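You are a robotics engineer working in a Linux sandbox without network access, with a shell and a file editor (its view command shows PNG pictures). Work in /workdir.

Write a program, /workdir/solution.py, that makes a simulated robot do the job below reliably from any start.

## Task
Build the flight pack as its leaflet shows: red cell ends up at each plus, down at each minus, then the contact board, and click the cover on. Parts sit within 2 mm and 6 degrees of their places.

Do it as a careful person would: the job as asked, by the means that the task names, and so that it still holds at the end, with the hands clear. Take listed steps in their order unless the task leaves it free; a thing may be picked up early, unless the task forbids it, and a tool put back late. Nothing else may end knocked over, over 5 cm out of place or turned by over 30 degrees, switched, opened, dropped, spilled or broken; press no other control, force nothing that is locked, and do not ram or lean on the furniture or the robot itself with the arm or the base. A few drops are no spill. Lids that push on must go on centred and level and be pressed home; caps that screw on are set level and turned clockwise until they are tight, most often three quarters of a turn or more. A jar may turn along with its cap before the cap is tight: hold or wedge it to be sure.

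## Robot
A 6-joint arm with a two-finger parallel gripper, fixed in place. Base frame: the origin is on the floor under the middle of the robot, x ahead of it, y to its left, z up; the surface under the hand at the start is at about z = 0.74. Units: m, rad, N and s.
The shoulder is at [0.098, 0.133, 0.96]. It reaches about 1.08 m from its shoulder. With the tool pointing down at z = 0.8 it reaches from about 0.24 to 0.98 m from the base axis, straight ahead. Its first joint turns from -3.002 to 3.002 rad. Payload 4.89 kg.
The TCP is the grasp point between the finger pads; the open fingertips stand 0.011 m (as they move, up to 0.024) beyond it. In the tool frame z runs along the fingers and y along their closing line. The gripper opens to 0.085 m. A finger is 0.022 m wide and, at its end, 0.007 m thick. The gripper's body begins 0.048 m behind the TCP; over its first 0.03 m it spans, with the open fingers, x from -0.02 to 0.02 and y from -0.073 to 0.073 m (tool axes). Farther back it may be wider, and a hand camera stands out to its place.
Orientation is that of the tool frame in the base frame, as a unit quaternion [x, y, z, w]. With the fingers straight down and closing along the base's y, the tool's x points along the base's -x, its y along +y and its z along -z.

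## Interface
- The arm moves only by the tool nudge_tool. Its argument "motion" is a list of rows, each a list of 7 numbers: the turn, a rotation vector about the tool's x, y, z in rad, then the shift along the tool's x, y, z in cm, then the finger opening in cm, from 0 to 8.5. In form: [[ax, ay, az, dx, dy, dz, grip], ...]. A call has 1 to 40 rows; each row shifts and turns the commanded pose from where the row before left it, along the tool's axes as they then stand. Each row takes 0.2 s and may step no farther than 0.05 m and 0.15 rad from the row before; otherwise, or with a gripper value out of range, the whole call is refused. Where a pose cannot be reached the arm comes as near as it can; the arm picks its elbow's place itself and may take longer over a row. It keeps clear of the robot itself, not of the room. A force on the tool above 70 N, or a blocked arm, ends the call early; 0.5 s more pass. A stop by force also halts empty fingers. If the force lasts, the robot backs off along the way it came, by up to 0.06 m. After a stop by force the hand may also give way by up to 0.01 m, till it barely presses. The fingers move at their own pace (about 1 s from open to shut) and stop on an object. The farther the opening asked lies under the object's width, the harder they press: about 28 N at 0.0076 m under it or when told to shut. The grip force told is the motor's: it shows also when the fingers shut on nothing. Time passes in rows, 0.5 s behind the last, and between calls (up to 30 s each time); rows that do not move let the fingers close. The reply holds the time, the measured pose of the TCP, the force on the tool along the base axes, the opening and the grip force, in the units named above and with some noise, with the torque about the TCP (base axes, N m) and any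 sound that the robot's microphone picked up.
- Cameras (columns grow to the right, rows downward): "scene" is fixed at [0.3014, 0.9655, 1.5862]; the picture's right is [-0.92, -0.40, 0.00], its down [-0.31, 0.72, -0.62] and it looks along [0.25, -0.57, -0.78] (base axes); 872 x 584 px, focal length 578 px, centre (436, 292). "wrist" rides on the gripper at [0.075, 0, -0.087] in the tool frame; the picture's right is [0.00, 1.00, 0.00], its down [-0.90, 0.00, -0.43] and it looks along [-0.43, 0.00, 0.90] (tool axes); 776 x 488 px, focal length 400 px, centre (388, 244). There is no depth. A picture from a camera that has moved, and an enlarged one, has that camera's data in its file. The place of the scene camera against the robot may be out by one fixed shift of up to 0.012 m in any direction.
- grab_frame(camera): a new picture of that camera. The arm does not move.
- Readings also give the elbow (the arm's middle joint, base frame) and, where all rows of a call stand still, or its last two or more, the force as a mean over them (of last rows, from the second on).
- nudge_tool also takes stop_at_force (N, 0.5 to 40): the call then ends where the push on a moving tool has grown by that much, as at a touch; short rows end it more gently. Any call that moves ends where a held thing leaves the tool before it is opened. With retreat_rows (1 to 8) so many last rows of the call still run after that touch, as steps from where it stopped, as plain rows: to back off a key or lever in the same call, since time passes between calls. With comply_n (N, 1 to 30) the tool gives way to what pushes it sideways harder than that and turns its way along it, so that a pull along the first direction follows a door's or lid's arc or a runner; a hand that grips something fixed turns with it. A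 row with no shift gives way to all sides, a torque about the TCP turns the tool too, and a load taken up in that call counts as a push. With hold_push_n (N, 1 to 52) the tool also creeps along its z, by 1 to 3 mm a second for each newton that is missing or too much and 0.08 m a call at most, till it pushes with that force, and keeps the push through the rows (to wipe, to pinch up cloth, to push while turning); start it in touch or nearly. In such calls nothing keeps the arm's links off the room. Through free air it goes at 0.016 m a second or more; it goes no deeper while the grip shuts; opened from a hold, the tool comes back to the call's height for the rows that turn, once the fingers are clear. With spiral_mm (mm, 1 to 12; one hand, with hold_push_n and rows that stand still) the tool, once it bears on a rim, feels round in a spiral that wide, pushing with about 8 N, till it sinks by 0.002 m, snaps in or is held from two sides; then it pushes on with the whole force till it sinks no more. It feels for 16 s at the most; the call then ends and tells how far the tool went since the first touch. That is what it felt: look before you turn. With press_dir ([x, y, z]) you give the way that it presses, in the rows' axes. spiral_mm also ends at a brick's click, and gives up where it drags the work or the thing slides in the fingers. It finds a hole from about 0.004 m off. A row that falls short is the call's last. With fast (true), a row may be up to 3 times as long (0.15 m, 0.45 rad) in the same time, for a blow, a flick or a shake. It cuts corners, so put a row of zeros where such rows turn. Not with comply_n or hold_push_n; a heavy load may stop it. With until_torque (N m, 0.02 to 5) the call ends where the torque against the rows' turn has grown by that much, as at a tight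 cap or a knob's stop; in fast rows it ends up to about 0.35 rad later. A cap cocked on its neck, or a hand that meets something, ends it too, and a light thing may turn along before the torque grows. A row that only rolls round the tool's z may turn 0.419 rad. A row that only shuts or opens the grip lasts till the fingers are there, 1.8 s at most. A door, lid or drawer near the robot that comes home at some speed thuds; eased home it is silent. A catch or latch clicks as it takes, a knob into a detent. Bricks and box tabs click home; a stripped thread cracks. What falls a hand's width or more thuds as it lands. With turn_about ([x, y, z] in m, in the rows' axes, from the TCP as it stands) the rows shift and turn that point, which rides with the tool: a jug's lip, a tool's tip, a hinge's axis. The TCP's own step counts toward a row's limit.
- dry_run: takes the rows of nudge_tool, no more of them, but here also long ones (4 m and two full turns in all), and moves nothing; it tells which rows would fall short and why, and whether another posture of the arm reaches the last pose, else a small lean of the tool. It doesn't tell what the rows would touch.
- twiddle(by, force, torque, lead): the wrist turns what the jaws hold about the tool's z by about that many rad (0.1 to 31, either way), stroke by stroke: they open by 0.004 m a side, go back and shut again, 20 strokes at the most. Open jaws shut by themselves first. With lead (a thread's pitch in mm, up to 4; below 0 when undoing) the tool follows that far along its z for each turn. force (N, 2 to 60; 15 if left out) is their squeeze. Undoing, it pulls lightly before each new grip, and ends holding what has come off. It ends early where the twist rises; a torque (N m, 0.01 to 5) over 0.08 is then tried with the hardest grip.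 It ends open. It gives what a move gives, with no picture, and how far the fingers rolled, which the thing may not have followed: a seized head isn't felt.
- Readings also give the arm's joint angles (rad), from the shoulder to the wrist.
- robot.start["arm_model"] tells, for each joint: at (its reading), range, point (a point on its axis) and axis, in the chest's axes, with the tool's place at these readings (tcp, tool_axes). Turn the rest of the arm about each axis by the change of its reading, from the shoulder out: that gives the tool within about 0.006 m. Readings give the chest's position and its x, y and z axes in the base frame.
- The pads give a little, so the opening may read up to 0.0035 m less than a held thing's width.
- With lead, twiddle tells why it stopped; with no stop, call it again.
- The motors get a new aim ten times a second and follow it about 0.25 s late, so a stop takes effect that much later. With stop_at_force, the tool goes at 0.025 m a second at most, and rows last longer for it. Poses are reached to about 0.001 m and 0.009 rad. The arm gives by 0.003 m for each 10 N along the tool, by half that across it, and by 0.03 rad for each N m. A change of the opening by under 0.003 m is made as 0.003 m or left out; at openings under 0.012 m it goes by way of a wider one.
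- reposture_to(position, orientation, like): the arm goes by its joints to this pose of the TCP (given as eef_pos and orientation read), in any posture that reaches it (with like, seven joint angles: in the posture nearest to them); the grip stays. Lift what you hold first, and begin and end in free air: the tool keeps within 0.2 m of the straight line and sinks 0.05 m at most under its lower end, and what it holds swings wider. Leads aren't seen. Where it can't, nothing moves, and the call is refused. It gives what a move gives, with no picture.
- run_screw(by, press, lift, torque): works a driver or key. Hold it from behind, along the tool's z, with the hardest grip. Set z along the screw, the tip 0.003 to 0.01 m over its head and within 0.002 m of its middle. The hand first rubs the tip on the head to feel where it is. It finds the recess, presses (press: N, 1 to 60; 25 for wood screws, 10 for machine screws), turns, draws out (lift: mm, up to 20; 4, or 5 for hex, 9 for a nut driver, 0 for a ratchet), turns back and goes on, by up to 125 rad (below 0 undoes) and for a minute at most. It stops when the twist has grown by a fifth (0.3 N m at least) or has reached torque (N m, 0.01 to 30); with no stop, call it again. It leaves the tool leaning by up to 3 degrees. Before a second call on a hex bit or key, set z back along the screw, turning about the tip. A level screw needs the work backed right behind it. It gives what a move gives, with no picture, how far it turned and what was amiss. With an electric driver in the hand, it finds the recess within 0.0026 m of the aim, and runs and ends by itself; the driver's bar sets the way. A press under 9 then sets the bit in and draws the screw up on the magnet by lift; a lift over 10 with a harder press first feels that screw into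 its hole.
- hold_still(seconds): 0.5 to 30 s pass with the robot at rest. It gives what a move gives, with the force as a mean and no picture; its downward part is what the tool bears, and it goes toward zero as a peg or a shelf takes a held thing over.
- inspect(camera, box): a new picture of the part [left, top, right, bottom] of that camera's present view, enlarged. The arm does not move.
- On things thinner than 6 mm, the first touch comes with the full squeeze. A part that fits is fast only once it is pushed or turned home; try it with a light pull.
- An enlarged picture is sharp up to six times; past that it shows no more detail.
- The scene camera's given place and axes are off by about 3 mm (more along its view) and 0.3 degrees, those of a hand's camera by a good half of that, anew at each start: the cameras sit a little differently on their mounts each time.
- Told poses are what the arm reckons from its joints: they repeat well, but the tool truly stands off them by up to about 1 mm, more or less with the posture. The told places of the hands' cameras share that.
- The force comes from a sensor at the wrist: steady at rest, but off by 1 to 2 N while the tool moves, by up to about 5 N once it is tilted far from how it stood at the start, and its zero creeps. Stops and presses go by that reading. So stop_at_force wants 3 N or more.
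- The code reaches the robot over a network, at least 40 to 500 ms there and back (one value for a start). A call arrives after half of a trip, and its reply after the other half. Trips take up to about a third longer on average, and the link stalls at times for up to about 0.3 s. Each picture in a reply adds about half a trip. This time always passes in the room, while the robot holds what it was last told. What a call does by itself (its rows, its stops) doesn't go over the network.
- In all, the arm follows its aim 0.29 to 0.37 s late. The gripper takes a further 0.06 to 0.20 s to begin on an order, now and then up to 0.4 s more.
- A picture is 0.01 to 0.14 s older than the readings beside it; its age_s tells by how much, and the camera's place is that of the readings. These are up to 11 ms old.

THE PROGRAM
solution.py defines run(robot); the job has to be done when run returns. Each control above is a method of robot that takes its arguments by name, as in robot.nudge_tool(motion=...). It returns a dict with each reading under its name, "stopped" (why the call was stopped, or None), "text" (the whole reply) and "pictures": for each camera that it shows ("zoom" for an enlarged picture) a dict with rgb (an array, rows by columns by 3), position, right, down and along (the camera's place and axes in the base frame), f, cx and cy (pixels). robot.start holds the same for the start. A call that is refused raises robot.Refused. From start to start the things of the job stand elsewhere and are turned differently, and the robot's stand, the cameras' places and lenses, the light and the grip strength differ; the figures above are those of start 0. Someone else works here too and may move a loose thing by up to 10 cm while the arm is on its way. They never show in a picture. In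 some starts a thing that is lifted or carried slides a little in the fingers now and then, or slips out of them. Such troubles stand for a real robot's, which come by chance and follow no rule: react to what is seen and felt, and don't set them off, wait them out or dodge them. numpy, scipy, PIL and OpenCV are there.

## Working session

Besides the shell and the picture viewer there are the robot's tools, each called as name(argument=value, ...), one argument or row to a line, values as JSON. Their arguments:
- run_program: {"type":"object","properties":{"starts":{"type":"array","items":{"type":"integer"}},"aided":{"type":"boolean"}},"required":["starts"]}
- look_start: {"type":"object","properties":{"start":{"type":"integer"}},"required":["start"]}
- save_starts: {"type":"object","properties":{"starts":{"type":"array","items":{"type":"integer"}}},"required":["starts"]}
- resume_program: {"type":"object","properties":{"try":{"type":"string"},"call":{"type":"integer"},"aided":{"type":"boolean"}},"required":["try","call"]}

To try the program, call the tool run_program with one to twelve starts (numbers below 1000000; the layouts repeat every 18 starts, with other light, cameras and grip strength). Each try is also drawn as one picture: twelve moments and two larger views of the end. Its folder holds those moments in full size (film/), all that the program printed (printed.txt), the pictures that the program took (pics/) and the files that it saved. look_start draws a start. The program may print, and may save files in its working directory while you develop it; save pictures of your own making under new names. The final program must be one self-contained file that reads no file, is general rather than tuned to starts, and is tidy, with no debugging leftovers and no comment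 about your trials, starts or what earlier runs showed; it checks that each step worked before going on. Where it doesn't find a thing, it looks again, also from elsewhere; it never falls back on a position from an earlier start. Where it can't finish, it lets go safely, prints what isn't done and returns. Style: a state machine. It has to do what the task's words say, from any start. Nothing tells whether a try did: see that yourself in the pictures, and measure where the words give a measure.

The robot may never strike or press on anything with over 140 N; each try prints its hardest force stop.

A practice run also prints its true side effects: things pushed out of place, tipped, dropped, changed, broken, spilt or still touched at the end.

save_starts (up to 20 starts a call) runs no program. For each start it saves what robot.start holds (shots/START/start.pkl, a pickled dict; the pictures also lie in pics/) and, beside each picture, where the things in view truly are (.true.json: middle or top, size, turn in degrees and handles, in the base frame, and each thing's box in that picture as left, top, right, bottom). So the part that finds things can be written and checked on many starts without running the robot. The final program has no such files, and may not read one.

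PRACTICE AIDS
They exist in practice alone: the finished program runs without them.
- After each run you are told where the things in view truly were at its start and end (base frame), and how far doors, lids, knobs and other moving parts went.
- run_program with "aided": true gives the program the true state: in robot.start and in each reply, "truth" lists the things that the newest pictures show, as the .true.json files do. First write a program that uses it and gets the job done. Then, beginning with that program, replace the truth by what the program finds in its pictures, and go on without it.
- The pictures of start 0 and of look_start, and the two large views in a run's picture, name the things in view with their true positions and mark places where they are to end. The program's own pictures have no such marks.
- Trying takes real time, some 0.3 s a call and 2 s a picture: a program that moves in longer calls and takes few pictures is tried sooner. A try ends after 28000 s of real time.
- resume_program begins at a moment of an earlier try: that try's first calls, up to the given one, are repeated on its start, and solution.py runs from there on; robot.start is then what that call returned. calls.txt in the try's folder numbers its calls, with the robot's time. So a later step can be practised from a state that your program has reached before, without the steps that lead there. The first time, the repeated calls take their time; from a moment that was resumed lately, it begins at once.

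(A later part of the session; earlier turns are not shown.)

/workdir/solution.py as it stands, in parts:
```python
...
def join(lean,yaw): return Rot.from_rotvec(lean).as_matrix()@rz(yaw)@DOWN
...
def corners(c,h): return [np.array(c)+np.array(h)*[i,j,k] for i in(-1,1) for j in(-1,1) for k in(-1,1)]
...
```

View /workdir/tmp/a.png

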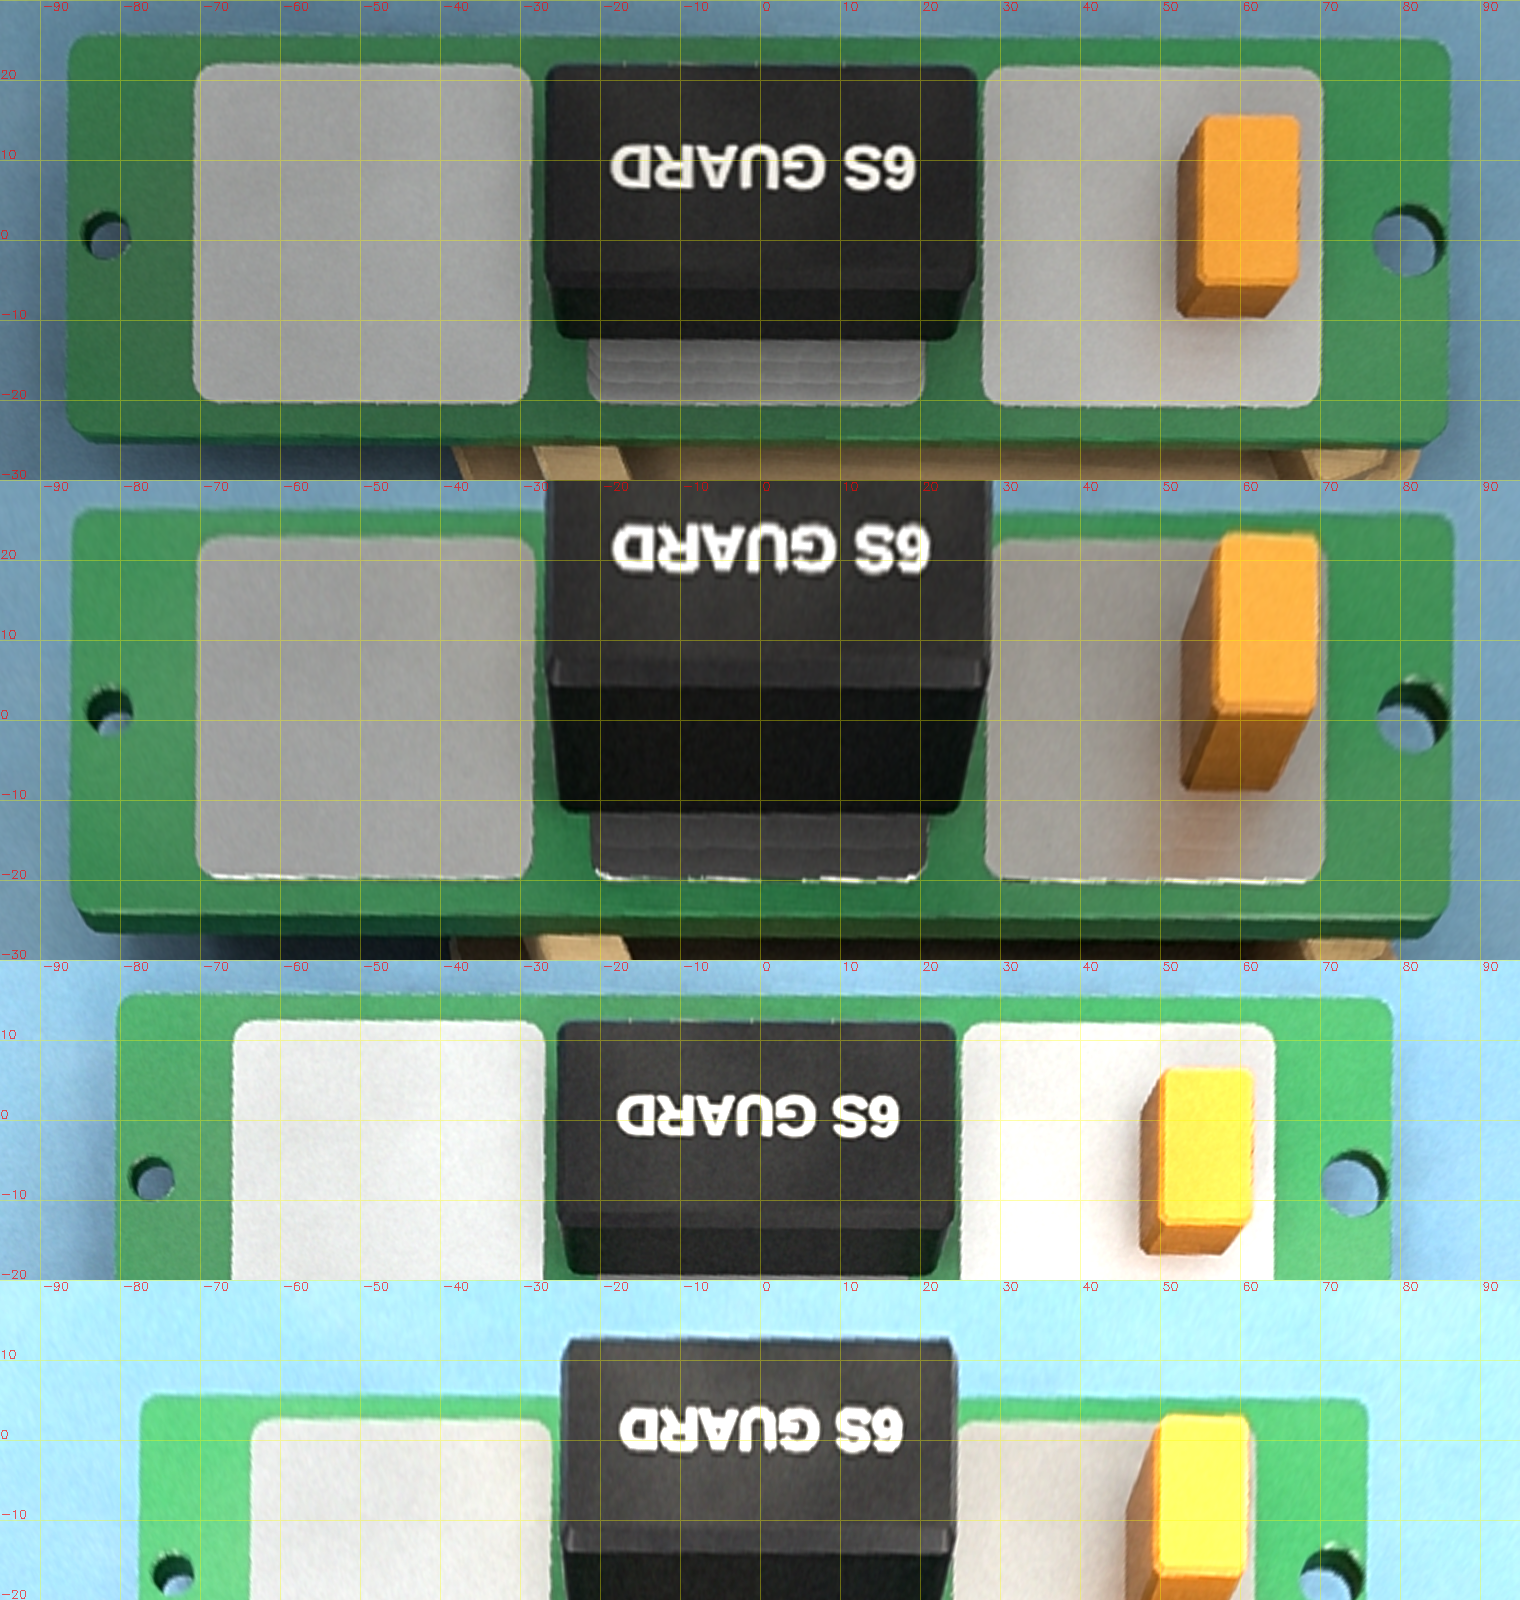

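View /workdir/tmp/b.png

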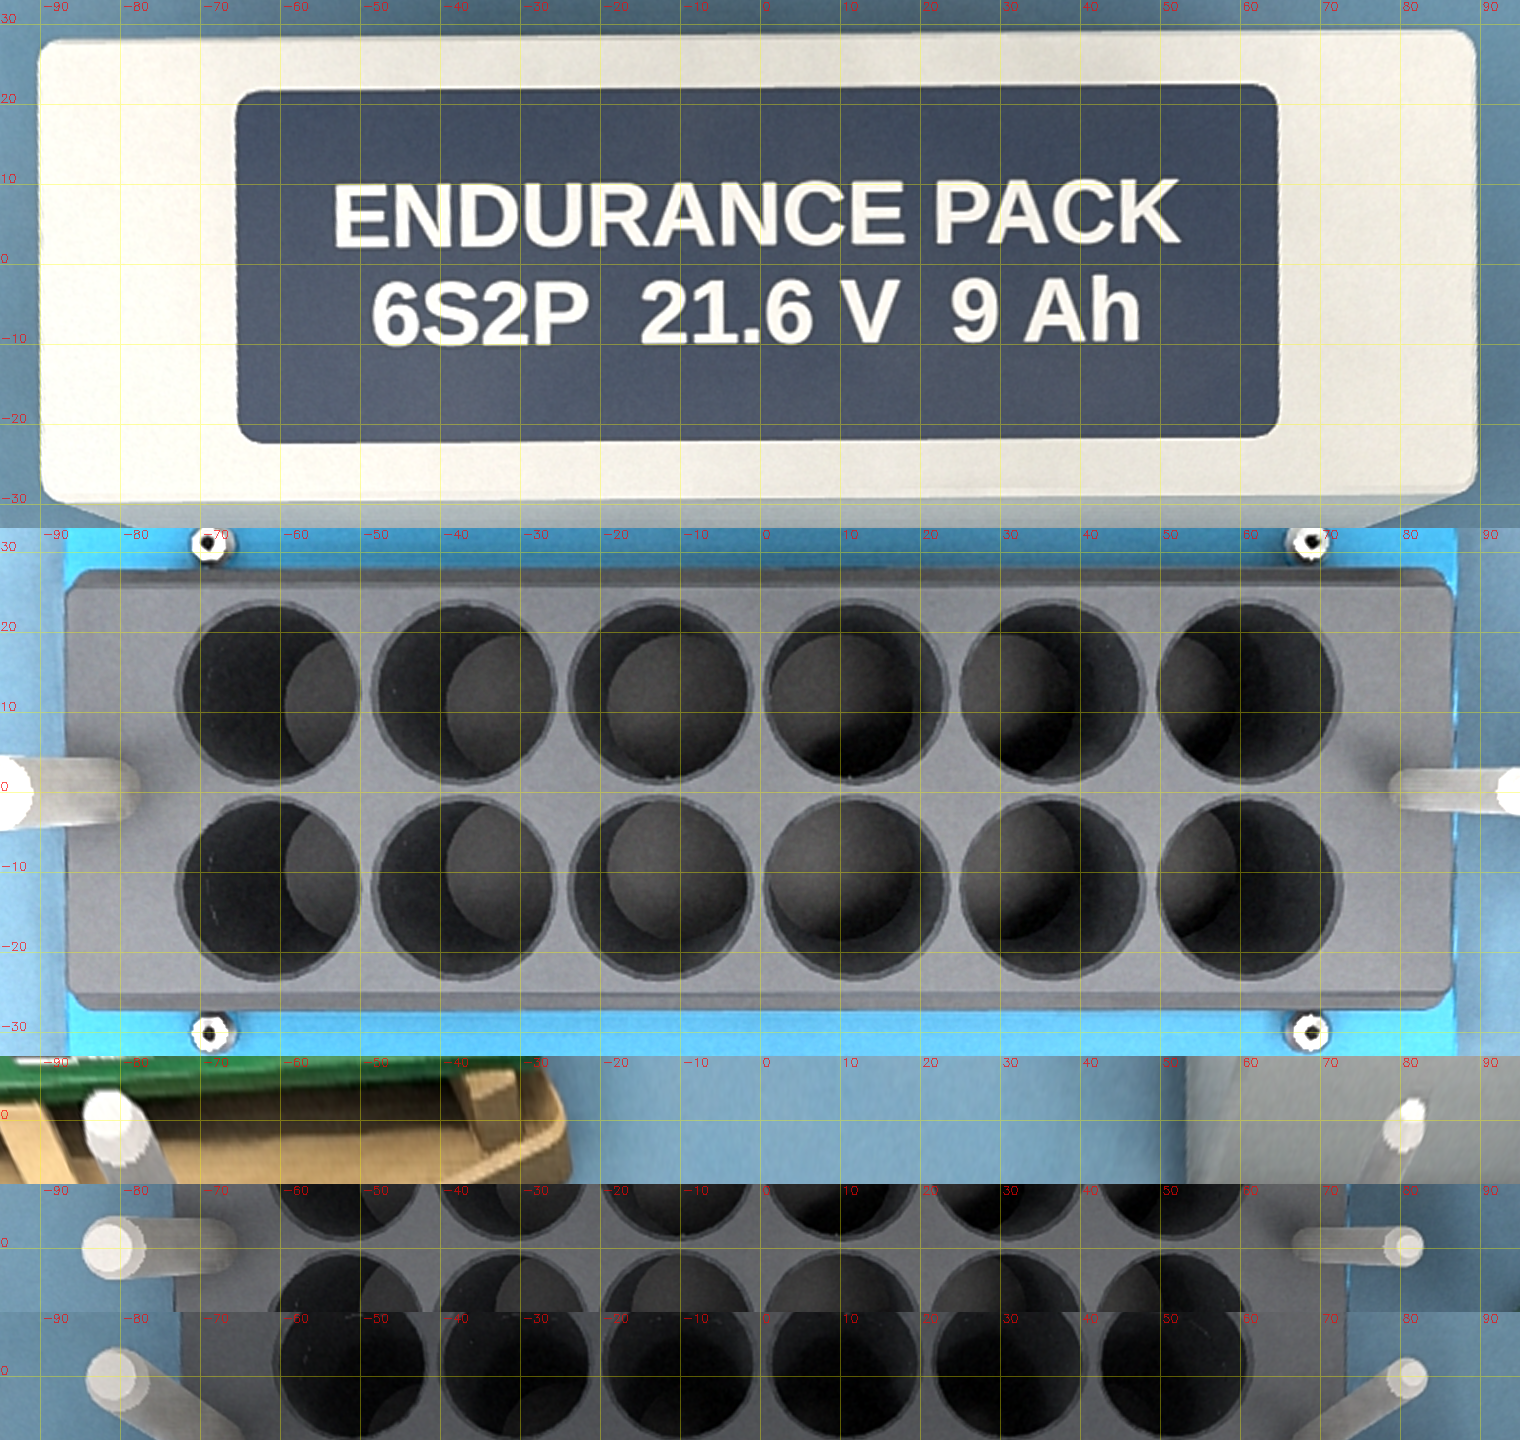

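View /workdir/tmp/c.png

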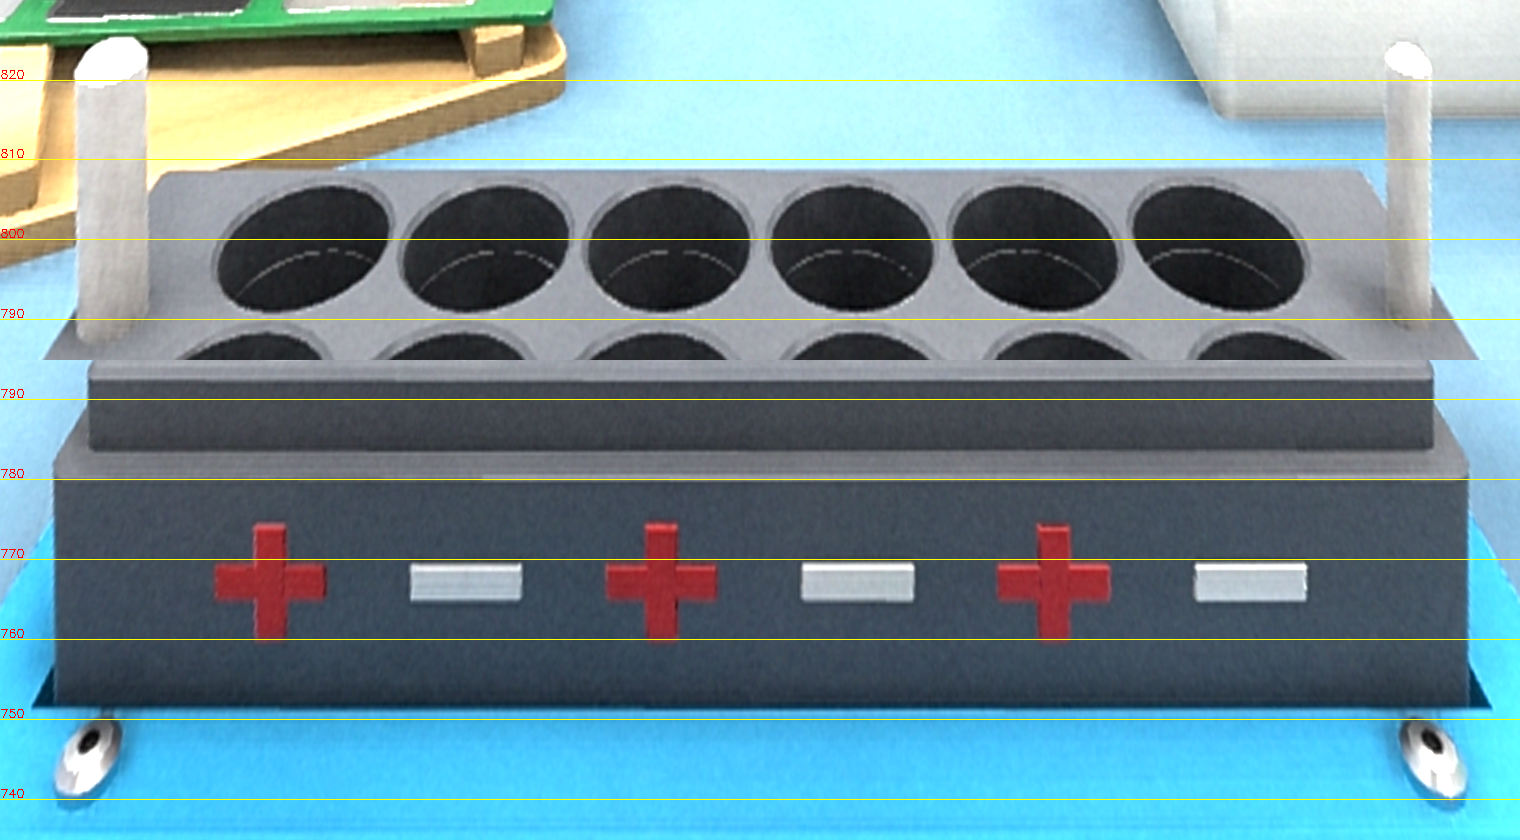

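```bash
cd /workdir; df -h . | tail -1; mkdir -p src
cat > src/p1_geometry.py <<'EOF'
"""Builds the flight pack: twelve cells in the leaflet's order, the contact board, the cover.

The job is a state machine (class Job). Every part is found by fitting its outline to pictures,
measured again in the hand, put in under a force guard, and checked before the next step.
Lengths are in metres and angles in radians unless a factor MM or DEG says otherwise.
"""
from collections import namedtuple

import cv2
import numpy as np
from scipy import ndimage
from scipy.spatial.transform import Rotation

MM = 1e-3
DEG = np.pi / 180
X, Y, Z = np.eye(3)

# The bench and the patch of it that is searched, measured from the middle of the case.
BENCH_Z = 0.74
PATCH = np.array([[-0.26, 0.36], [-0.52, 0.48]])

# Cell: origin in its middle, z towards the red end.
CELL_RADIUS = 10.5 * MM
CELL_HALF = 35 * MM

# Case: origin in the middle of its top face, x from the thick pin to the thin pin.
CASE_HEIGHT = 50 * MM
CASE_HALF = np.array([90, 29]) * MM
STEP_HALF = np.array([86.7, 25.7]) * MM
LEDGE_Z = -10 * MM
SOCKETS = np.array([[(column - 2.5) * 24.5, (row - 0.5) * 24.5, 0]
                    for column in range(6) for row in range(2)]) * MM
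SOCKET_DEPTH = 46 * MM
SEATED_TOP = 2 * CELL_HALF - SOCKET_DEPTH
PIN_X = 81.25 * MM
PIN_TOP = 33 * MM
MARK_Z = -22.7 * MM

# Board: origin in the middle of its top face, x from the wide hole to the narrow hole.
BOARD_HALF = np.array([86.4, 24.9]) * MM
BOARD_THICKNESS = 2.8 * MM
BLOCK = (np.array([0, 0, 6.1]) * MM, np.array([25, 13, 6.1]) * MM)
PLUG = (np.array([-58, 0, 4]) * MM, np.array([6, 10, 4]) * MM)

# Cover: origin in the middle of its top face, x along the label's text.
COVER_HALF = np.array([90, 29]) * MM
COVER_HEIGHT = 54 * MM
LABEL_HALF = np.array([65, 22]) * MM


# ---------------------------------------------------------------------------- geometry

def unit(v):
    v = np.asarray(v, float)
    return v / np.maximum(np.linalg.norm(v, axis=-1, keepdims=True), 1e-12)


def turn(rotation_vector):
    return cv2.Rodrigues(np.asarray(rotation_vector, float))[0]


def turn_vector(matrix):
    return Rotation.from_matrix(matrix).as_rotvec()


def turn_onto(a, b):
    """The smallest rotation that takes the direction a to the direction b."""
    normal = np.cross(a, b)
    angle = np.arctan2(np.linalg.norm(normal), a @ b)
    if np.linalg.norm(normal) < 1e-9:
        normal = np.cross(a, X if abs(a[0]) < 0.9 else Y)
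    return turn(unit(normal) * angle)


def heading(angle):
    return np.array([np.cos(angle), np.sin(angle), 0.0])


class Pose:
    """A position p with axes R (as columns)."""

    def __init__(self, p=(0, 0, 0), R=np.eye(3)):
        self.p = np.array(p, float)
        self.R = np.array(R, float)

    def __matmul__(self, other):
        return Pose(self.world(other.p), self.R @ other.R)

    def inverse(self):
        return Pose(-self.p @ self.R, self.R.T)

    def world(self, points):
        return np.asarray(points) @ self.R.T + self.p

    def local(self, points):
        return (np.asarray(points) - self.p) @ self.R

    def shifted(self, offset):
        return Pose(self.p + offset, self.R)

    def nudged(self, change):
        """Shifted along and turned about its own axes by the six numbers of change."""
        return self @ Pose(change[:3], turn(change[3:6]))

    def offset_from(self, other):
        """The distance and the angle between two poses."""
        return np.linalg.norm(self.p - other.p), np.linalg.norm(turn_vector(other.R.T @ self.R))


HALF_TURN = Pose(R=turn(np.pi * Z))
CORNERS = np.array([[i, j, k] for i in (-1, 1) for j in (-1, 1) for k in (-1, 1)])


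def box_corners(pose, middle, half):
    return pose.world(middle + CORNERS * half)


def box_distance(points, middle, half):
    """Signed distance of points from a box that stands square to their axes."""
    beyond = np.abs(points - middle) - half
    return np.linalg.norm(np.maximum(beyond, 0), axis=-1) + np.minimum(beyond.max(axis=-1), 0)


def cylinder_distance(points, pose, radius, half_length):
    local = pose.local(points)
    flat = np.stack([np.hypot(local[..., 0], local[..., 1]), local[..., 2]], axis=-1)
    return box_distance(flat, 0, np.array([radius, half_length]))


def behind_box(points, eye, middle, half):
    """Which points a box hides from the eye."""
    ray = eye - points
    ray[np.abs(ray) < 1e-9] = 1e-9
    low, high = (middle - half - points) / ray, (middle + half - points) / ray
    enter, leave = np.minimum(low, high).max(axis=1), np.maximum(low, high).min(axis=1)
    return (leave > np.maximum(enter, 0)) & (enter < 1)


EOF
cat > src/p2_vision.py <<'EOF'
# ---------------------------------------------------------------------------- pictures

WRIST_MOUNT = Pose([0.075, 0, -0.0874], turn(-25.5 * DEG * Y) @ turn(90 * DEG * Z))

# Weights of red, green and blue that make one kind of surface stand out.
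TINTS = {
    "cell": (1, -2, 1),
    "red": (1, 0, -1),
    "green": (-1, 2, -1),
    "white": (1 / 3, 1 / 3, 1 / 3),
}


class Camera:
    """What is known of a camera's errors: those of its told pose, and those of its mount."""

    def __init__(self):
        self.told_shift = np.zeros(3)
        self.told_turn = np.eye(3)
        self.mount = Pose()


class View:
    """One picture with its geometry. hand holds the balls that may hide things in it."""

    def __init__(self, picture, camera, hand=None):
        self.rgb = cv2.GaussianBlur(np.asarray(picture["rgb"], np.float32), (0, 0), 0.7)
        self.size = np.array(self.rgb.shape[1::-1])
        self.focal = picture["f"]
        self.centre = np.array([picture["cx"], picture["cy"]]) - 0.5
        u, _, v = np.linalg.svd(np.array([picture[axis] for axis in ("right", "down", "along")]).T)
        self.told = Pose(picture["position"], u @ v)
        self.camera = camera
        self.layers = {}
        self.open = np.ones(self.rgb.shape[:2], np.float32)
        if hand is not None:
            self.paint_balls(self.open, *hand, 0)

    @property
    def pose(self):
        camera = self.camera
        return Pose(self.told.p - camera.told_shift, camera.told_turn.T @ self.told.R) @ camera.mount

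    def project(self, points):
        """The pixels of points, and how many pixels a metre covers there."""
        local = self.pose.local(points)
        scale = self.focal / np.maximum(local[..., 2], 1e-3)
        return local[..., :2] * scale[..., None] + self.centre, scale

    def paint_balls(self, image, middles, radii, value):
        pixels, scale = self.project(middles)
        for pixel, radius in zip(pixels, radii * scale):
            if radius < self.focal and np.abs(pixel).max() < 2e4:
                cv2.circle(image, tuple(int(c) for c in pixel), int(1.15 * radius + 3), value, -1)

    def paint_hull(self, image, points, value):
        if self.pose.local(points)[:, 2].min() > 0.02:
            hull = cv2.convexHull(np.round(self.project(points)[0]).astype(np.int32))
            cv2.fillConvexPoly(image, hull, value)

    def tint(self, name):
        """How strongly each pixel shows a tint, in grey levels."""
        if name not in self.layers:
            if name == "dark":
                self.layers[name] = -60 * np.log(self.tint("white") + 8)
            else:
                self.layers[name] = self.rgb @ np.array(TINTS[name], np.float32)
        return self.layers[name]

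    def share(self, name):
        """A tint as a share of the pixel's brightness, so that the exposure drops out."""
        return self.tint(name) / (3 * self.tint("white") + 40)

    @staticmethod
    def read(image, pixels):
        """The image at these pixels; zero outside of it."""
        flat = np.clip(pixels, -9, 2e4).astype(np.float32).reshape(-1, 2)
        padded = np.pad(flat, ((0, -len(flat) % 1024), (0, 0))).reshape(-1, 1024, 2)
        values = cv2.remap(image, padded, None, cv2.INTER_LINEAR)
        return values.ravel()[:len(flat)].reshape(pixels.shape[:-1])

    def sample(self, image, points):
        """The image where these points show, and whether each is in open view."""
        pixels = self.project(points)[0]
        return self.read(image, pixels), self.read(self.open, pixels) > 0.999


def ramp(values, low, high):
    return np.clip((values - low) / (high - low), 0, 1).astype(np.float32)


def plane_grid(x_range, y_range, z, pitch):
    x, y = np.meshgrid(np.arange(*x_range, pitch), np.arange(*y_range, pitch), indexing="ij")
    return np.stack([x, y, np.full_like(x, z)], axis=-1)


def mosaic(views, images, points):
    """The mean of the views' images at these points, and how many views show each."""
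    total, count = 0.0, 0.0
    for view, image in zip(views, images):
        values, seen = view.sample(image, points)
        total, count = total + values * seen, count + seen
    return (total / np.maximum(count, 1)).astype(np.float32), count


def best_match(image, grid, pattern, half_length):
    """The level pose at which a flat pattern(x, y) correlates best with an image on a grid."""
    pitch = grid[0, 1, 1] - grid[0, 0, 1]
    radius = int(half_length / pitch) + 1
    u, v = np.mgrid[-radius:radius + 1, -radius:radius + 1] * pitch
    best = (-np.inf, None)
    for yaw in np.arange(-180, 0, 5) * DEG:
        values, inside = pattern(u * np.cos(yaw) + v * np.sin(yaw), v * np.cos(yaw) - u * np.sin(yaw))
        window = (inside / inside.sum()).astype(np.float32)
        kernel = ((values - values[inside].mean()) / values[inside].std() * window).astype(np.float32)
        mean, square, product = (cv2.filter2D(a, -1, k, borderType=cv2.BORDER_REPLICATE)
                                 for a, k in ((image, window), (image ** 2, window), (image, kernel)))
        score = product / np.sqrt(np.maximum(square - mean ** 2, 0) + 0.01)
        index = np.unravel_index(score.argmax(), score.shape)
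        if score[index] > best[0]:
            best = (score[index], Pose(grid[index], turn(yaw * Z)))
    return best


# ---------------------------------------------------------------------------- outlines

# Points on an edge, its direction there, and the direction in which a tint falls across it.
Edge = namedtuple("Edge", "points along falling tint")


def line_edge(start, end, falling, tint, spacing=4 * MM):
    start, end = np.array(start, float), np.array(end, float)
    points = np.linspace(start, end, max(3, int(np.linalg.norm(end - start) / spacing)))
    return Edge(points, np.tile(unit(end - start), (len(points), 1)), np.tile(falling, (len(points), 1)), tint)


def arc_edge(middle, radius, sign, tint, around=0.0, spread=np.pi, count=16):
    """Part of a circle about z; the tint falls outward if sign is 1 and inward if it is -1."""
    angles = around + spread * np.linspace(-1, 1, 2 * count + 1)[1::2]
    outward = np.stack([np.cos(angles), np.sin(angles), 0 * angles], axis=1)
    return Edge(middle + radius * outward, np.cross(Z, outward), sign * outward, tint)


def side_edge(half, z, outward, sign, tint, middle=0.0, spacing=4 * MM):
    """One side of a level rectangle, without its round corners."""
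    along = np.cross(Z, outward)
    centre = middle + outward * (np.abs(outward[:2]) @ half) + z * Z
    reach = along * (np.abs(along[:2]) @ half - 4 * MM)
    return line_edge(centre - reach, centre + reach, sign * outward, tint, spacing)


def keep(edge, wanted):
    return Edge(edge.points[wanted], edge.along[wanted], edge.falling[wanted], edge.tint)


SIDES = (X, Y, -X, -Y)


def cell_outline(eye):
    distance, azimuth = np.hypot(eye[0], eye[1]), np.arctan2(eye[1], eye[0])
    near = np.arccos(min(1.0, CELL_RADIUS / max(distance, 1e-6)))
    rim = CELL_RADIUS - 0.2 * MM
    edges = []
    if near > 0.3:
        for side in (heading(azimuth - near), heading(azimuth + near)):
            edges.append(line_edge(CELL_RADIUS * side - 33 * MM * Z, CELL_RADIUS * side + 28 * MM * Z,
                                   side, "cell"))
    for end, disc in ((1, 4.2 * MM), (-1, 9.0 * MM)):
        middle = end * (CELL_HALF - 0.3 * MM) * Z
        facing = end * unit(eye - middle)[2]
        if facing > 0:
            arc = arc_edge(middle, rim, 1, "cell", azimuth + np.pi, np.pi - near - 0.1, 12)
            if facing > 0.35:
                edges.append(arc_edge(end * CELL_HALF * Z, disc, -1, "cell", count=12))
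        elif near > 0.3:
            arc = arc_edge(middle, rim, 1, "cell", azimuth, near - 0.1, 10)
        else:
            continue
        edges.append(arc._replace(falling=arc.falling + end * Z))
    return edges


def standing_cell_outline(foot):
    """The outline of a cell without the part below foot (along its z, or against it if negative)."""
    direction, hidden = np.sign(foot), abs(foot)
    return lambda eye: [keep(edge, direction * edge.points[:, 2] > hidden - CELL_HALF)
                        for edge in cell_outline(eye)]


def case_outline(empty_sockets):
    def outline(eye):
        edges = [arc_edge(SOCKETS[i] - 0.7 * MM * Z, 10.9 * MM, 1, "dark") for i in empty_sockets]
        for outward in SIDES:
            rims = [(np.abs(outward[:2]) @ half - eye @ outward, half, z)
                    for half, z in ((STEP_HALF, 0.0), (CASE_HALF, LEDGE_Z))]
            if rims[1][0] > 0:
                _, half, z = max(rims, key=lambda rim: rim[0] / (eye[2] - rim[2]))
                edges.append(side_edge(half, z, outward, 1, "red"))
        return edges
    return outline


def board_outline(eye):
    edges = []
    for outward in SIDES:
        facing = eye @ outward > np.abs(outward[:2]) @ BOARD_HALF
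        edges.append(side_edge(BOARD_HALF, -BOARD_THICKNESS * facing, outward, 1, "green"))
        for pad_x in (-49.2 * MM, 49.2 * MM):
            edges.append(side_edge(np.array([21, 21]) * MM, 0.2 * MM, outward, -1, "green", pad_x * X))
    for middle, half in (BLOCK, PLUG):
        edges = [keep(edge, ~behind_box(edge.points, eye, middle, half + 1.2 * MM)) for edge in edges]
    return edges


def cover_outline(eye):
    edges = []
    for outward in SIDES:
        spacing = 4 * MM if outward[1] else 2 * MM
        edges.append(side_edge(LABEL_HALF, 0, outward, -1, "white", spacing=spacing))
        if eye @ outward < np.abs(outward[:2]) @ COVER_HALF:
            edges.append(side_edge(COVER_HALF - 0.2 * MM, -0.4 * MM, outward, 1, "white", spacing=2 * spacing))
    return edges


# ---------------------------------------------------------------------------- fitting

# Model points, the pixels found for them, the edge's normal there, and pixels per metre.
Matches = namedtuple("Matches", "points pixels normals scale found")
Fit = namedtuple("Fit", "pose support")


def match_edges(view, edges, pose, reach):
    """Looks for each edge point across its edge, as far as reach to either side."""
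    points, along, falling = (np.concatenate([edge[i] for edge in edges]) for i in range(3))
    tints = np.concatenate([[edge.tint] * len(edge.points) for edge in edges])
    pixels, scale = view.project(pose.world(points))
    along, falling = (view.project(pose.world(points + 1e-4 * step))[0] - pixels for step in (along, falling))
    along = unit(along)
    normals = np.stack([along[:, 1], -along[:, 0]], axis=1)
    normals *= np.sign((normals * falling).sum(axis=1, keepdims=True))
    steps = np.linspace(-1, 1, 21)
    spans = np.maximum(reach * scale, 3.0)[:, None] * normals
    rays = pixels[:, None] + steps[:, None] * spans[:, None]
    seen = view.read(view.open, rays).min(axis=1) > 0.999
    profile = np.zeros(rays.shape[:2])
    for tint in set(tints):
        own = tints == tint
        profile[own] = np.mean([view.read(view.tint(tint), rays[own] + shift * along[own, None])
                                for shift in (-1.5, 0, 1.5)], axis=0)
    fall = -ndimage.gaussian_filter1d(profile, 1.0, axis=1, order=1, mode="nearest")
    peak = np.clip((fall * (1 - 0.5 * steps ** 2)).argmax(axis=1), 1, len(steps) - 2)
    rows = np.arange(len(peak))
    before, at, after = (fall[rows, peak + i] for i in (-1, 0, 1))
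    fraction = np.clip(0.5 * (after - before) / np.maximum(2 * at - before - after, 1e-6), -1, 1)
    contrast = profile[rows, np.maximum(peak - 4, 0)] - profile[rows, np.minimum(peak + 4, len(steps) - 1)]
    found = (contrast > 14) & (at >= np.maximum(before, after))
    pixels = pixels + (steps[peak] + fraction * (steps[1] - steps[0]))[:, None] * spans
    return Matches(*(part[seen] for part in (points, pixels, normals, scale, found)))


def misfit(view, matches, pose):
    """How far each matched point lies from the edge that was found, in metres."""
    apart = view.project(pose.world(matches.points))[0] - matches.pixels
    return (apart * matches.normals).sum(axis=1) / matches.scale


def fit_outline(views, outline, guess, slack, reaches, camera=None):
    """Fits a pose to pictures, searching ever closer to the outline (reaches, in mm).

    slack tells how far the pose may be from the guess, in mm along and degrees about its axes.
    With a camera, six more numbers do so for that camera's mount, which is then fitted too.
    The support is the share of the outline in view that lies on an edge of the pictures.
    """
    slack = np.maximum(slack, 1e-3) * np.resize([MM, MM, MM, DEG, DEG, DEG], len(slack))
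    mount = camera.mount if camera else None

    def pose_at(change):
        if camera:
            camera.mount = mount.nudged(change[6:] * slack[6:])
        return guess.nudged(change[:6] * slack[:6])

    def errors(change):
        pose = pose_at(change)
        return np.concatenate([misfit(view, m, pose) for view, m in zip(views, matches)])

    change = np.zeros(len(slack))
    for reach in np.array(reaches) * MM:
        pose = pose_at(change)
        matches = [match_edges(view, outline(pose.local(view.pose.p)), pose, reach) for view in views]
        found = np.concatenate([m.found for m in matches])
        if found.sum() < 8:
            return Fit(pose, 0.0)
        noise = np.hypot(0.12 * MM, 0.35 / np.concatenate([m.scale for m in matches]))
        error = errors(change)
        slopes = np.stack([(errors(change + step) - error) / 1e-3 for step in 1e-3 * np.eye(len(slack))], axis=1)
        start = change
        for width in np.geomspace(reach / 2, reach / 8, 8):
            left = error + slopes @ (change - start)
            spread = np.maximum(width, noise)
            weight = found / (1 + (left / (1.5 * spread)) ** 2) ** 2 / (2 * spread) ** 2
            normal = slopes.T @ (weight[:, None] * slopes) + np.eye(len(slack))
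            change = change - np.linalg.solve(normal, slopes.T @ (weight * left) + change)
    on_edge = found & (np.abs(errors(change)) < 3 * noise)
    return Fit(pose_at(change), on_edge.mean())


EOF
cat > src/p3_find.py <<'EOF'
# ---------------------------------------------------------------------------- finding things

def find_case(view):
    """A rough pose of the case from the pattern of its sockets, or None."""
    def pattern(x, y):
        holes = np.min([np.hypot(x - socket[0], y - socket[1]) for socket in SOCKETS], axis=0)
        return ramp(holes, 8 * MM, 13 * MM), (np.abs(x) < 80 * MM) & (np.abs(y) < 25 * MM)

    grid = plane_grid((0.2, 1.0), (-0.8, 0.9), BENCH_Z + CASE_HEIGHT, 2 * MM)
    brightness, seen = view.sample(view.tint("dark") / -60, grid)
    blue = view.sample(-view.share("red"), grid - 38 * MM * Z)[0] > 0.27
    near_fixture = cv2.blur(blue.astype(np.float32), (75, 75)) > 0.02
    if not (seen & near_fixture).any():
        return None
    brightness[~(seen & near_fixture)] = np.median(brightness[seen & near_fixture])
    score, pose = best_match(brightness, grid, pattern, 0.09)
    return pose if score > 0.4 else None


def read_marks(view, case):
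    """For each column of sockets, whether the mark on the case's wall is a red plus."""
    side = np.sign(case.local(view.pose.p)[1])
    spots = np.array([[x, 0, z] for x, z in ((0, 0), (3, 0), (-3, 0), (0, 3), (0, -3))]) * MM
    marks = SOCKETS[::2, :1] * X + side * CASE_HALF[1] * Y + MARK_Z * Z
    redness = view.sample(view.share("red"), case.world(marks[:, None] + spots))[0]
    return np.median(redness, axis=1) > 0.12


EOF
cat > build.py <<'EOF'
import glob,sys
s=''.join(open(f).read() for f in sorted(glob.glob('/workdir/src/p*.py'))).rstrip()+'\n'
open('/workdir/sol.py','w').write(s)
for a in sys.argv[1:]:
    if a!='lib': s+='\n\n'+open('/workdir/src/%s.py'%a).read()
if 'lib' not in sys.argv: open('/workdir/solution.py','w').write(s)
EOF
python3 build.py lib; cat > t1.py <<'EOF'
from sol import *
import pickle,time
for s in range(18):
    a=pickle.load(open('shots/%d/start.pkl'%s,'rb')); v=View(a['pictures']['scene'],Camera())
    t=time.time(); c=find_case(v)
    if c is None: print(s,None); continue
    f=fit_outline([v],case_outline(range(12)),c,[5,5,0,0,0,3],[5,3,2])
    print(s,c.p.round(3),round(np.degrees(np.arctan2(c.R[1,0],c.R[0,0]))),f.pose.p.round(4),round(f.support,2),read_marks(v,f.pose).astype(int),round(time.time()-t,2))
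log=pickle.load(open('runs/005_start9/log.pkl','rb'))
for idx in [range(19),[0,1,3,6],[0,1,3,4,6],[0,1,3,6,8],[5,1,3,6]]:
    cam=Camera(); vs=[View(log[i][1]['pictures']['zoom'],cam) for i in idx]
    tools=[Pose(log[i][0]['eef_pos'],Rotation.from_quat(log[i][0]['orientation']).as_matrix())@WRIST_MOUNT for i in idx]
    cam.told_shift=np.mean([v.told.p-t.p for v,t in zip(vs,tools)],0); cam.told_turn=turn(np.mean([turn_vector(v.told.R@t.R.T) for v,t in zip(vs,tools)],0))
    t=time.time()
    f=fit_outline(vs,case_outline(range(12)),Pose([0.649,0.408,0.79],turn(-Z*np.pi/2)),[5,5,1,0,0,3,1.5,1.5,1.5,.3,.3,.3],[5,3,1.5,1,1],cam)
    print((f.pose.p*1000).round(2),np.degrees(turn_vector(f.pose.R)).round(2),round(f.support,2),(cam.mount.p*1000).round(2),(turn_vector(cam.mount.R)*1000).round(1),(cam.told_shift*1000).round(2),(turn_vector(cam.told_turn)*1000).round(1),round(time.time()-t,2))
    if len(vs)>10:
      for i,v in enumerate(vs):
        g=fit_outline([v],case_outline(range(12)),f.pose,[1,1,0,0,0,1],[2,1,1]); h=fit_outline([v],case_outline([]),f.pose,[1,1,0,0,0,1],[2,1,1])
        print('  ',i,((g.pose.p-f.pose.p)*1000).round(2)[:2],round(g.support,2),((h.pose.p-f.pose.p)*1000).round(2)[:2],round(h.support,2))
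EOF
python3 t1.py
```

```text
/dev/vda        252G  1.7G   80G   2% /
0 [0.596 0.422 0.79 ] -90 [0.5951 0.4219 0.79  ] 0.9 [0 0 0 0 0 0] 1.88
1 [0.598 0.398 0.79 ] -90 [0.5977 0.3979 0.79  ] 0.83 [0 0 0 0 0 0] 1.63
2 [0.7  0.4  0.79] -90 [0.6997 0.4003 0.79  ] 0.91 [0 0 0 0 0 0] 1.83
3 [0.64 0.35 0.79] -90 [0.64   0.3505 0.79  ] 0.86 [0 0 0 0 0 0] 1.64
4 [0.708 0.332 0.79 ] -90 [0.707  0.3311 0.79  ] 0.53 [1 0 1 0 1 0] 1.82
5 [0.656 0.412 0.79 ] -90 [0.656  0.4141 0.79  ] 0.55 [0 0 0 0 0 0] 1.76
6 [0.652 0.414 0.79 ] -90 [0.6516 0.4133 0.79  ] 0.59 [0 0 0 0 0 0] 1.76
7 [0.608 0.36  0.79 ] -90 [0.6091 0.3608 0.79  ] 0.62 [0 0 0 0 0 0] 1.72
8 [0.546 0.27  0.79 ] -90 [0.5456 0.2707 0.79  ] 0.8 [0 0 0 0 0 0] 1.76
9 None
10 [0.644 0.302 0.79 ] -90 [0.6446 0.3022 0.79  ] 0.87 [0 0 0 0 0 0] 1.61
11 [0.658 0.418 0.79 ] -90 [0.6592 0.4196 0.79  ] 0.57 [1 0 1 0 1 0] 1.79
12 [0.598 0.392 0.79 ] -90 [0.5979 0.3929 0.79  ] 0.63 [0 0 0 0 0 0] 1.67
13 [0.754 0.412 0.79 ] -90 [0.7552 0.4119 0.79  ] 0.87 [0 0 0 0 0 0] 1.76
14 [0.596 0.414 0.79 ] -90 [0.5966 0.4141 0.79  ] 0.59 [0 0 0 0 0 0] 1.85
15 [0.602 0.308 0.79 ] -90 [0.6027 0.3083 0.79  ] 0.9 [0 0 0 0 0 0] 1.7
16 [0.648 0.464 0.79 ] -90 [0.6477 0.4648 0.79  ] 0.58 [0 0 1 0 0 0] 1.82
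17 [0.65 0.47 0.79] -90 [0.6493 0.4691 0.79  ] 0.65 [0 0 0 0 0 0] 1.86
[647.22 410.16 790.01] [ -0.     0.   -90.03] 0.8 [-0.83 -0.21  0.14] [-2.9  2.9  2.5] [-1.02  0.17  0.07] [-1.1 -0.3  0.6] 0.45
   0 [0.04 0.07] 0.9 [0.06 0.04] 0.92
   1 [0.04 0.39] 0.72 [0.05 0.43] 0.8
   2 [0.  0.1] 0.75 [-0.06  0.05] 0.81
   3 [-0.01 -0.31] 0.74 [-0.   -0.42] 0.87
   4 [-0.1  -0.05] 0.86 [-0.09 -0.07] 0.9
   5 [ 0.05 -0.15] 0.91 [ 0.07 -0.17] 0.89
   6 [-0.25  0.08] 0.71 [-0.26  0.1 ] 0.8
   7 [-0.05  0.05] 0.84 [-0.04 -0.  ] 0.9
   8 [ 0.06 -0.05] 0.89 [ 0.05 -0.29] 0.96
   9 [-0.33 -0.06] 0.87 [-0.33  0.16] 0.98
   10 [ 0.27 -0.31] 0.71 [ 0.27 -0.28] 0.81
   11 [-0.2  -0.01] 0.83 [-0.2  -0.02] 0.85
   12 [-0.15 -0.17] 0.84 [-0.14 -0.18] 0.86
   13 [-0.09  0.21] 0.77 [-0.11  0.23] 0.6
   14 [0.17 0.07] 0.9 [0.18 0.07] 0.9
   15 [ 0.04 -0.14] 0.9 [ 0.08 -0.11] 0.9
   16 [-0.04  0.  ] 0.86 [ 0.02 -0.05] 0.86
   17 [0.18 0.1 ] 0.91 [0.19 0.09] 0.93
   18 [0.1  0.11] 0.9 [0.1  0.13] 0.76
[647.18 410.02 789.88] [ -0.     0.   -90.02] 0.76 [-0.74 -0.94 -0.03] [-6.3  2.4  2.1] [-1.06  0.23  0.01] [-0.7 -0.9  0.7] 0.09
[647.07 410.05 789.63] [ -0.    -0.   -89.94] 0.8 [-0.83 -1.31  0.23] [-6.6  2.6  1.4] [-1.02  0.22  0.  ] [-0.9 -0.9  0.2] 0.1
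[647.17 410.05 789.75] [ -0.     0.   -90.07] 0.79 [-0.76 -0.94  0.02] [-5.9  2.3  2.6] [-1.07  0.18 -0.01] [-0.9 -1.   0.8] 0.1
[647.22 409.9  789.89] [ -0.     0.   -89.88] 0.78 [-1.08 -0.9  -0.03] [-6.   4.   0.3] [-1.02  0.25  0.04] [-0.8 -0.5  0.6] 0.08
```

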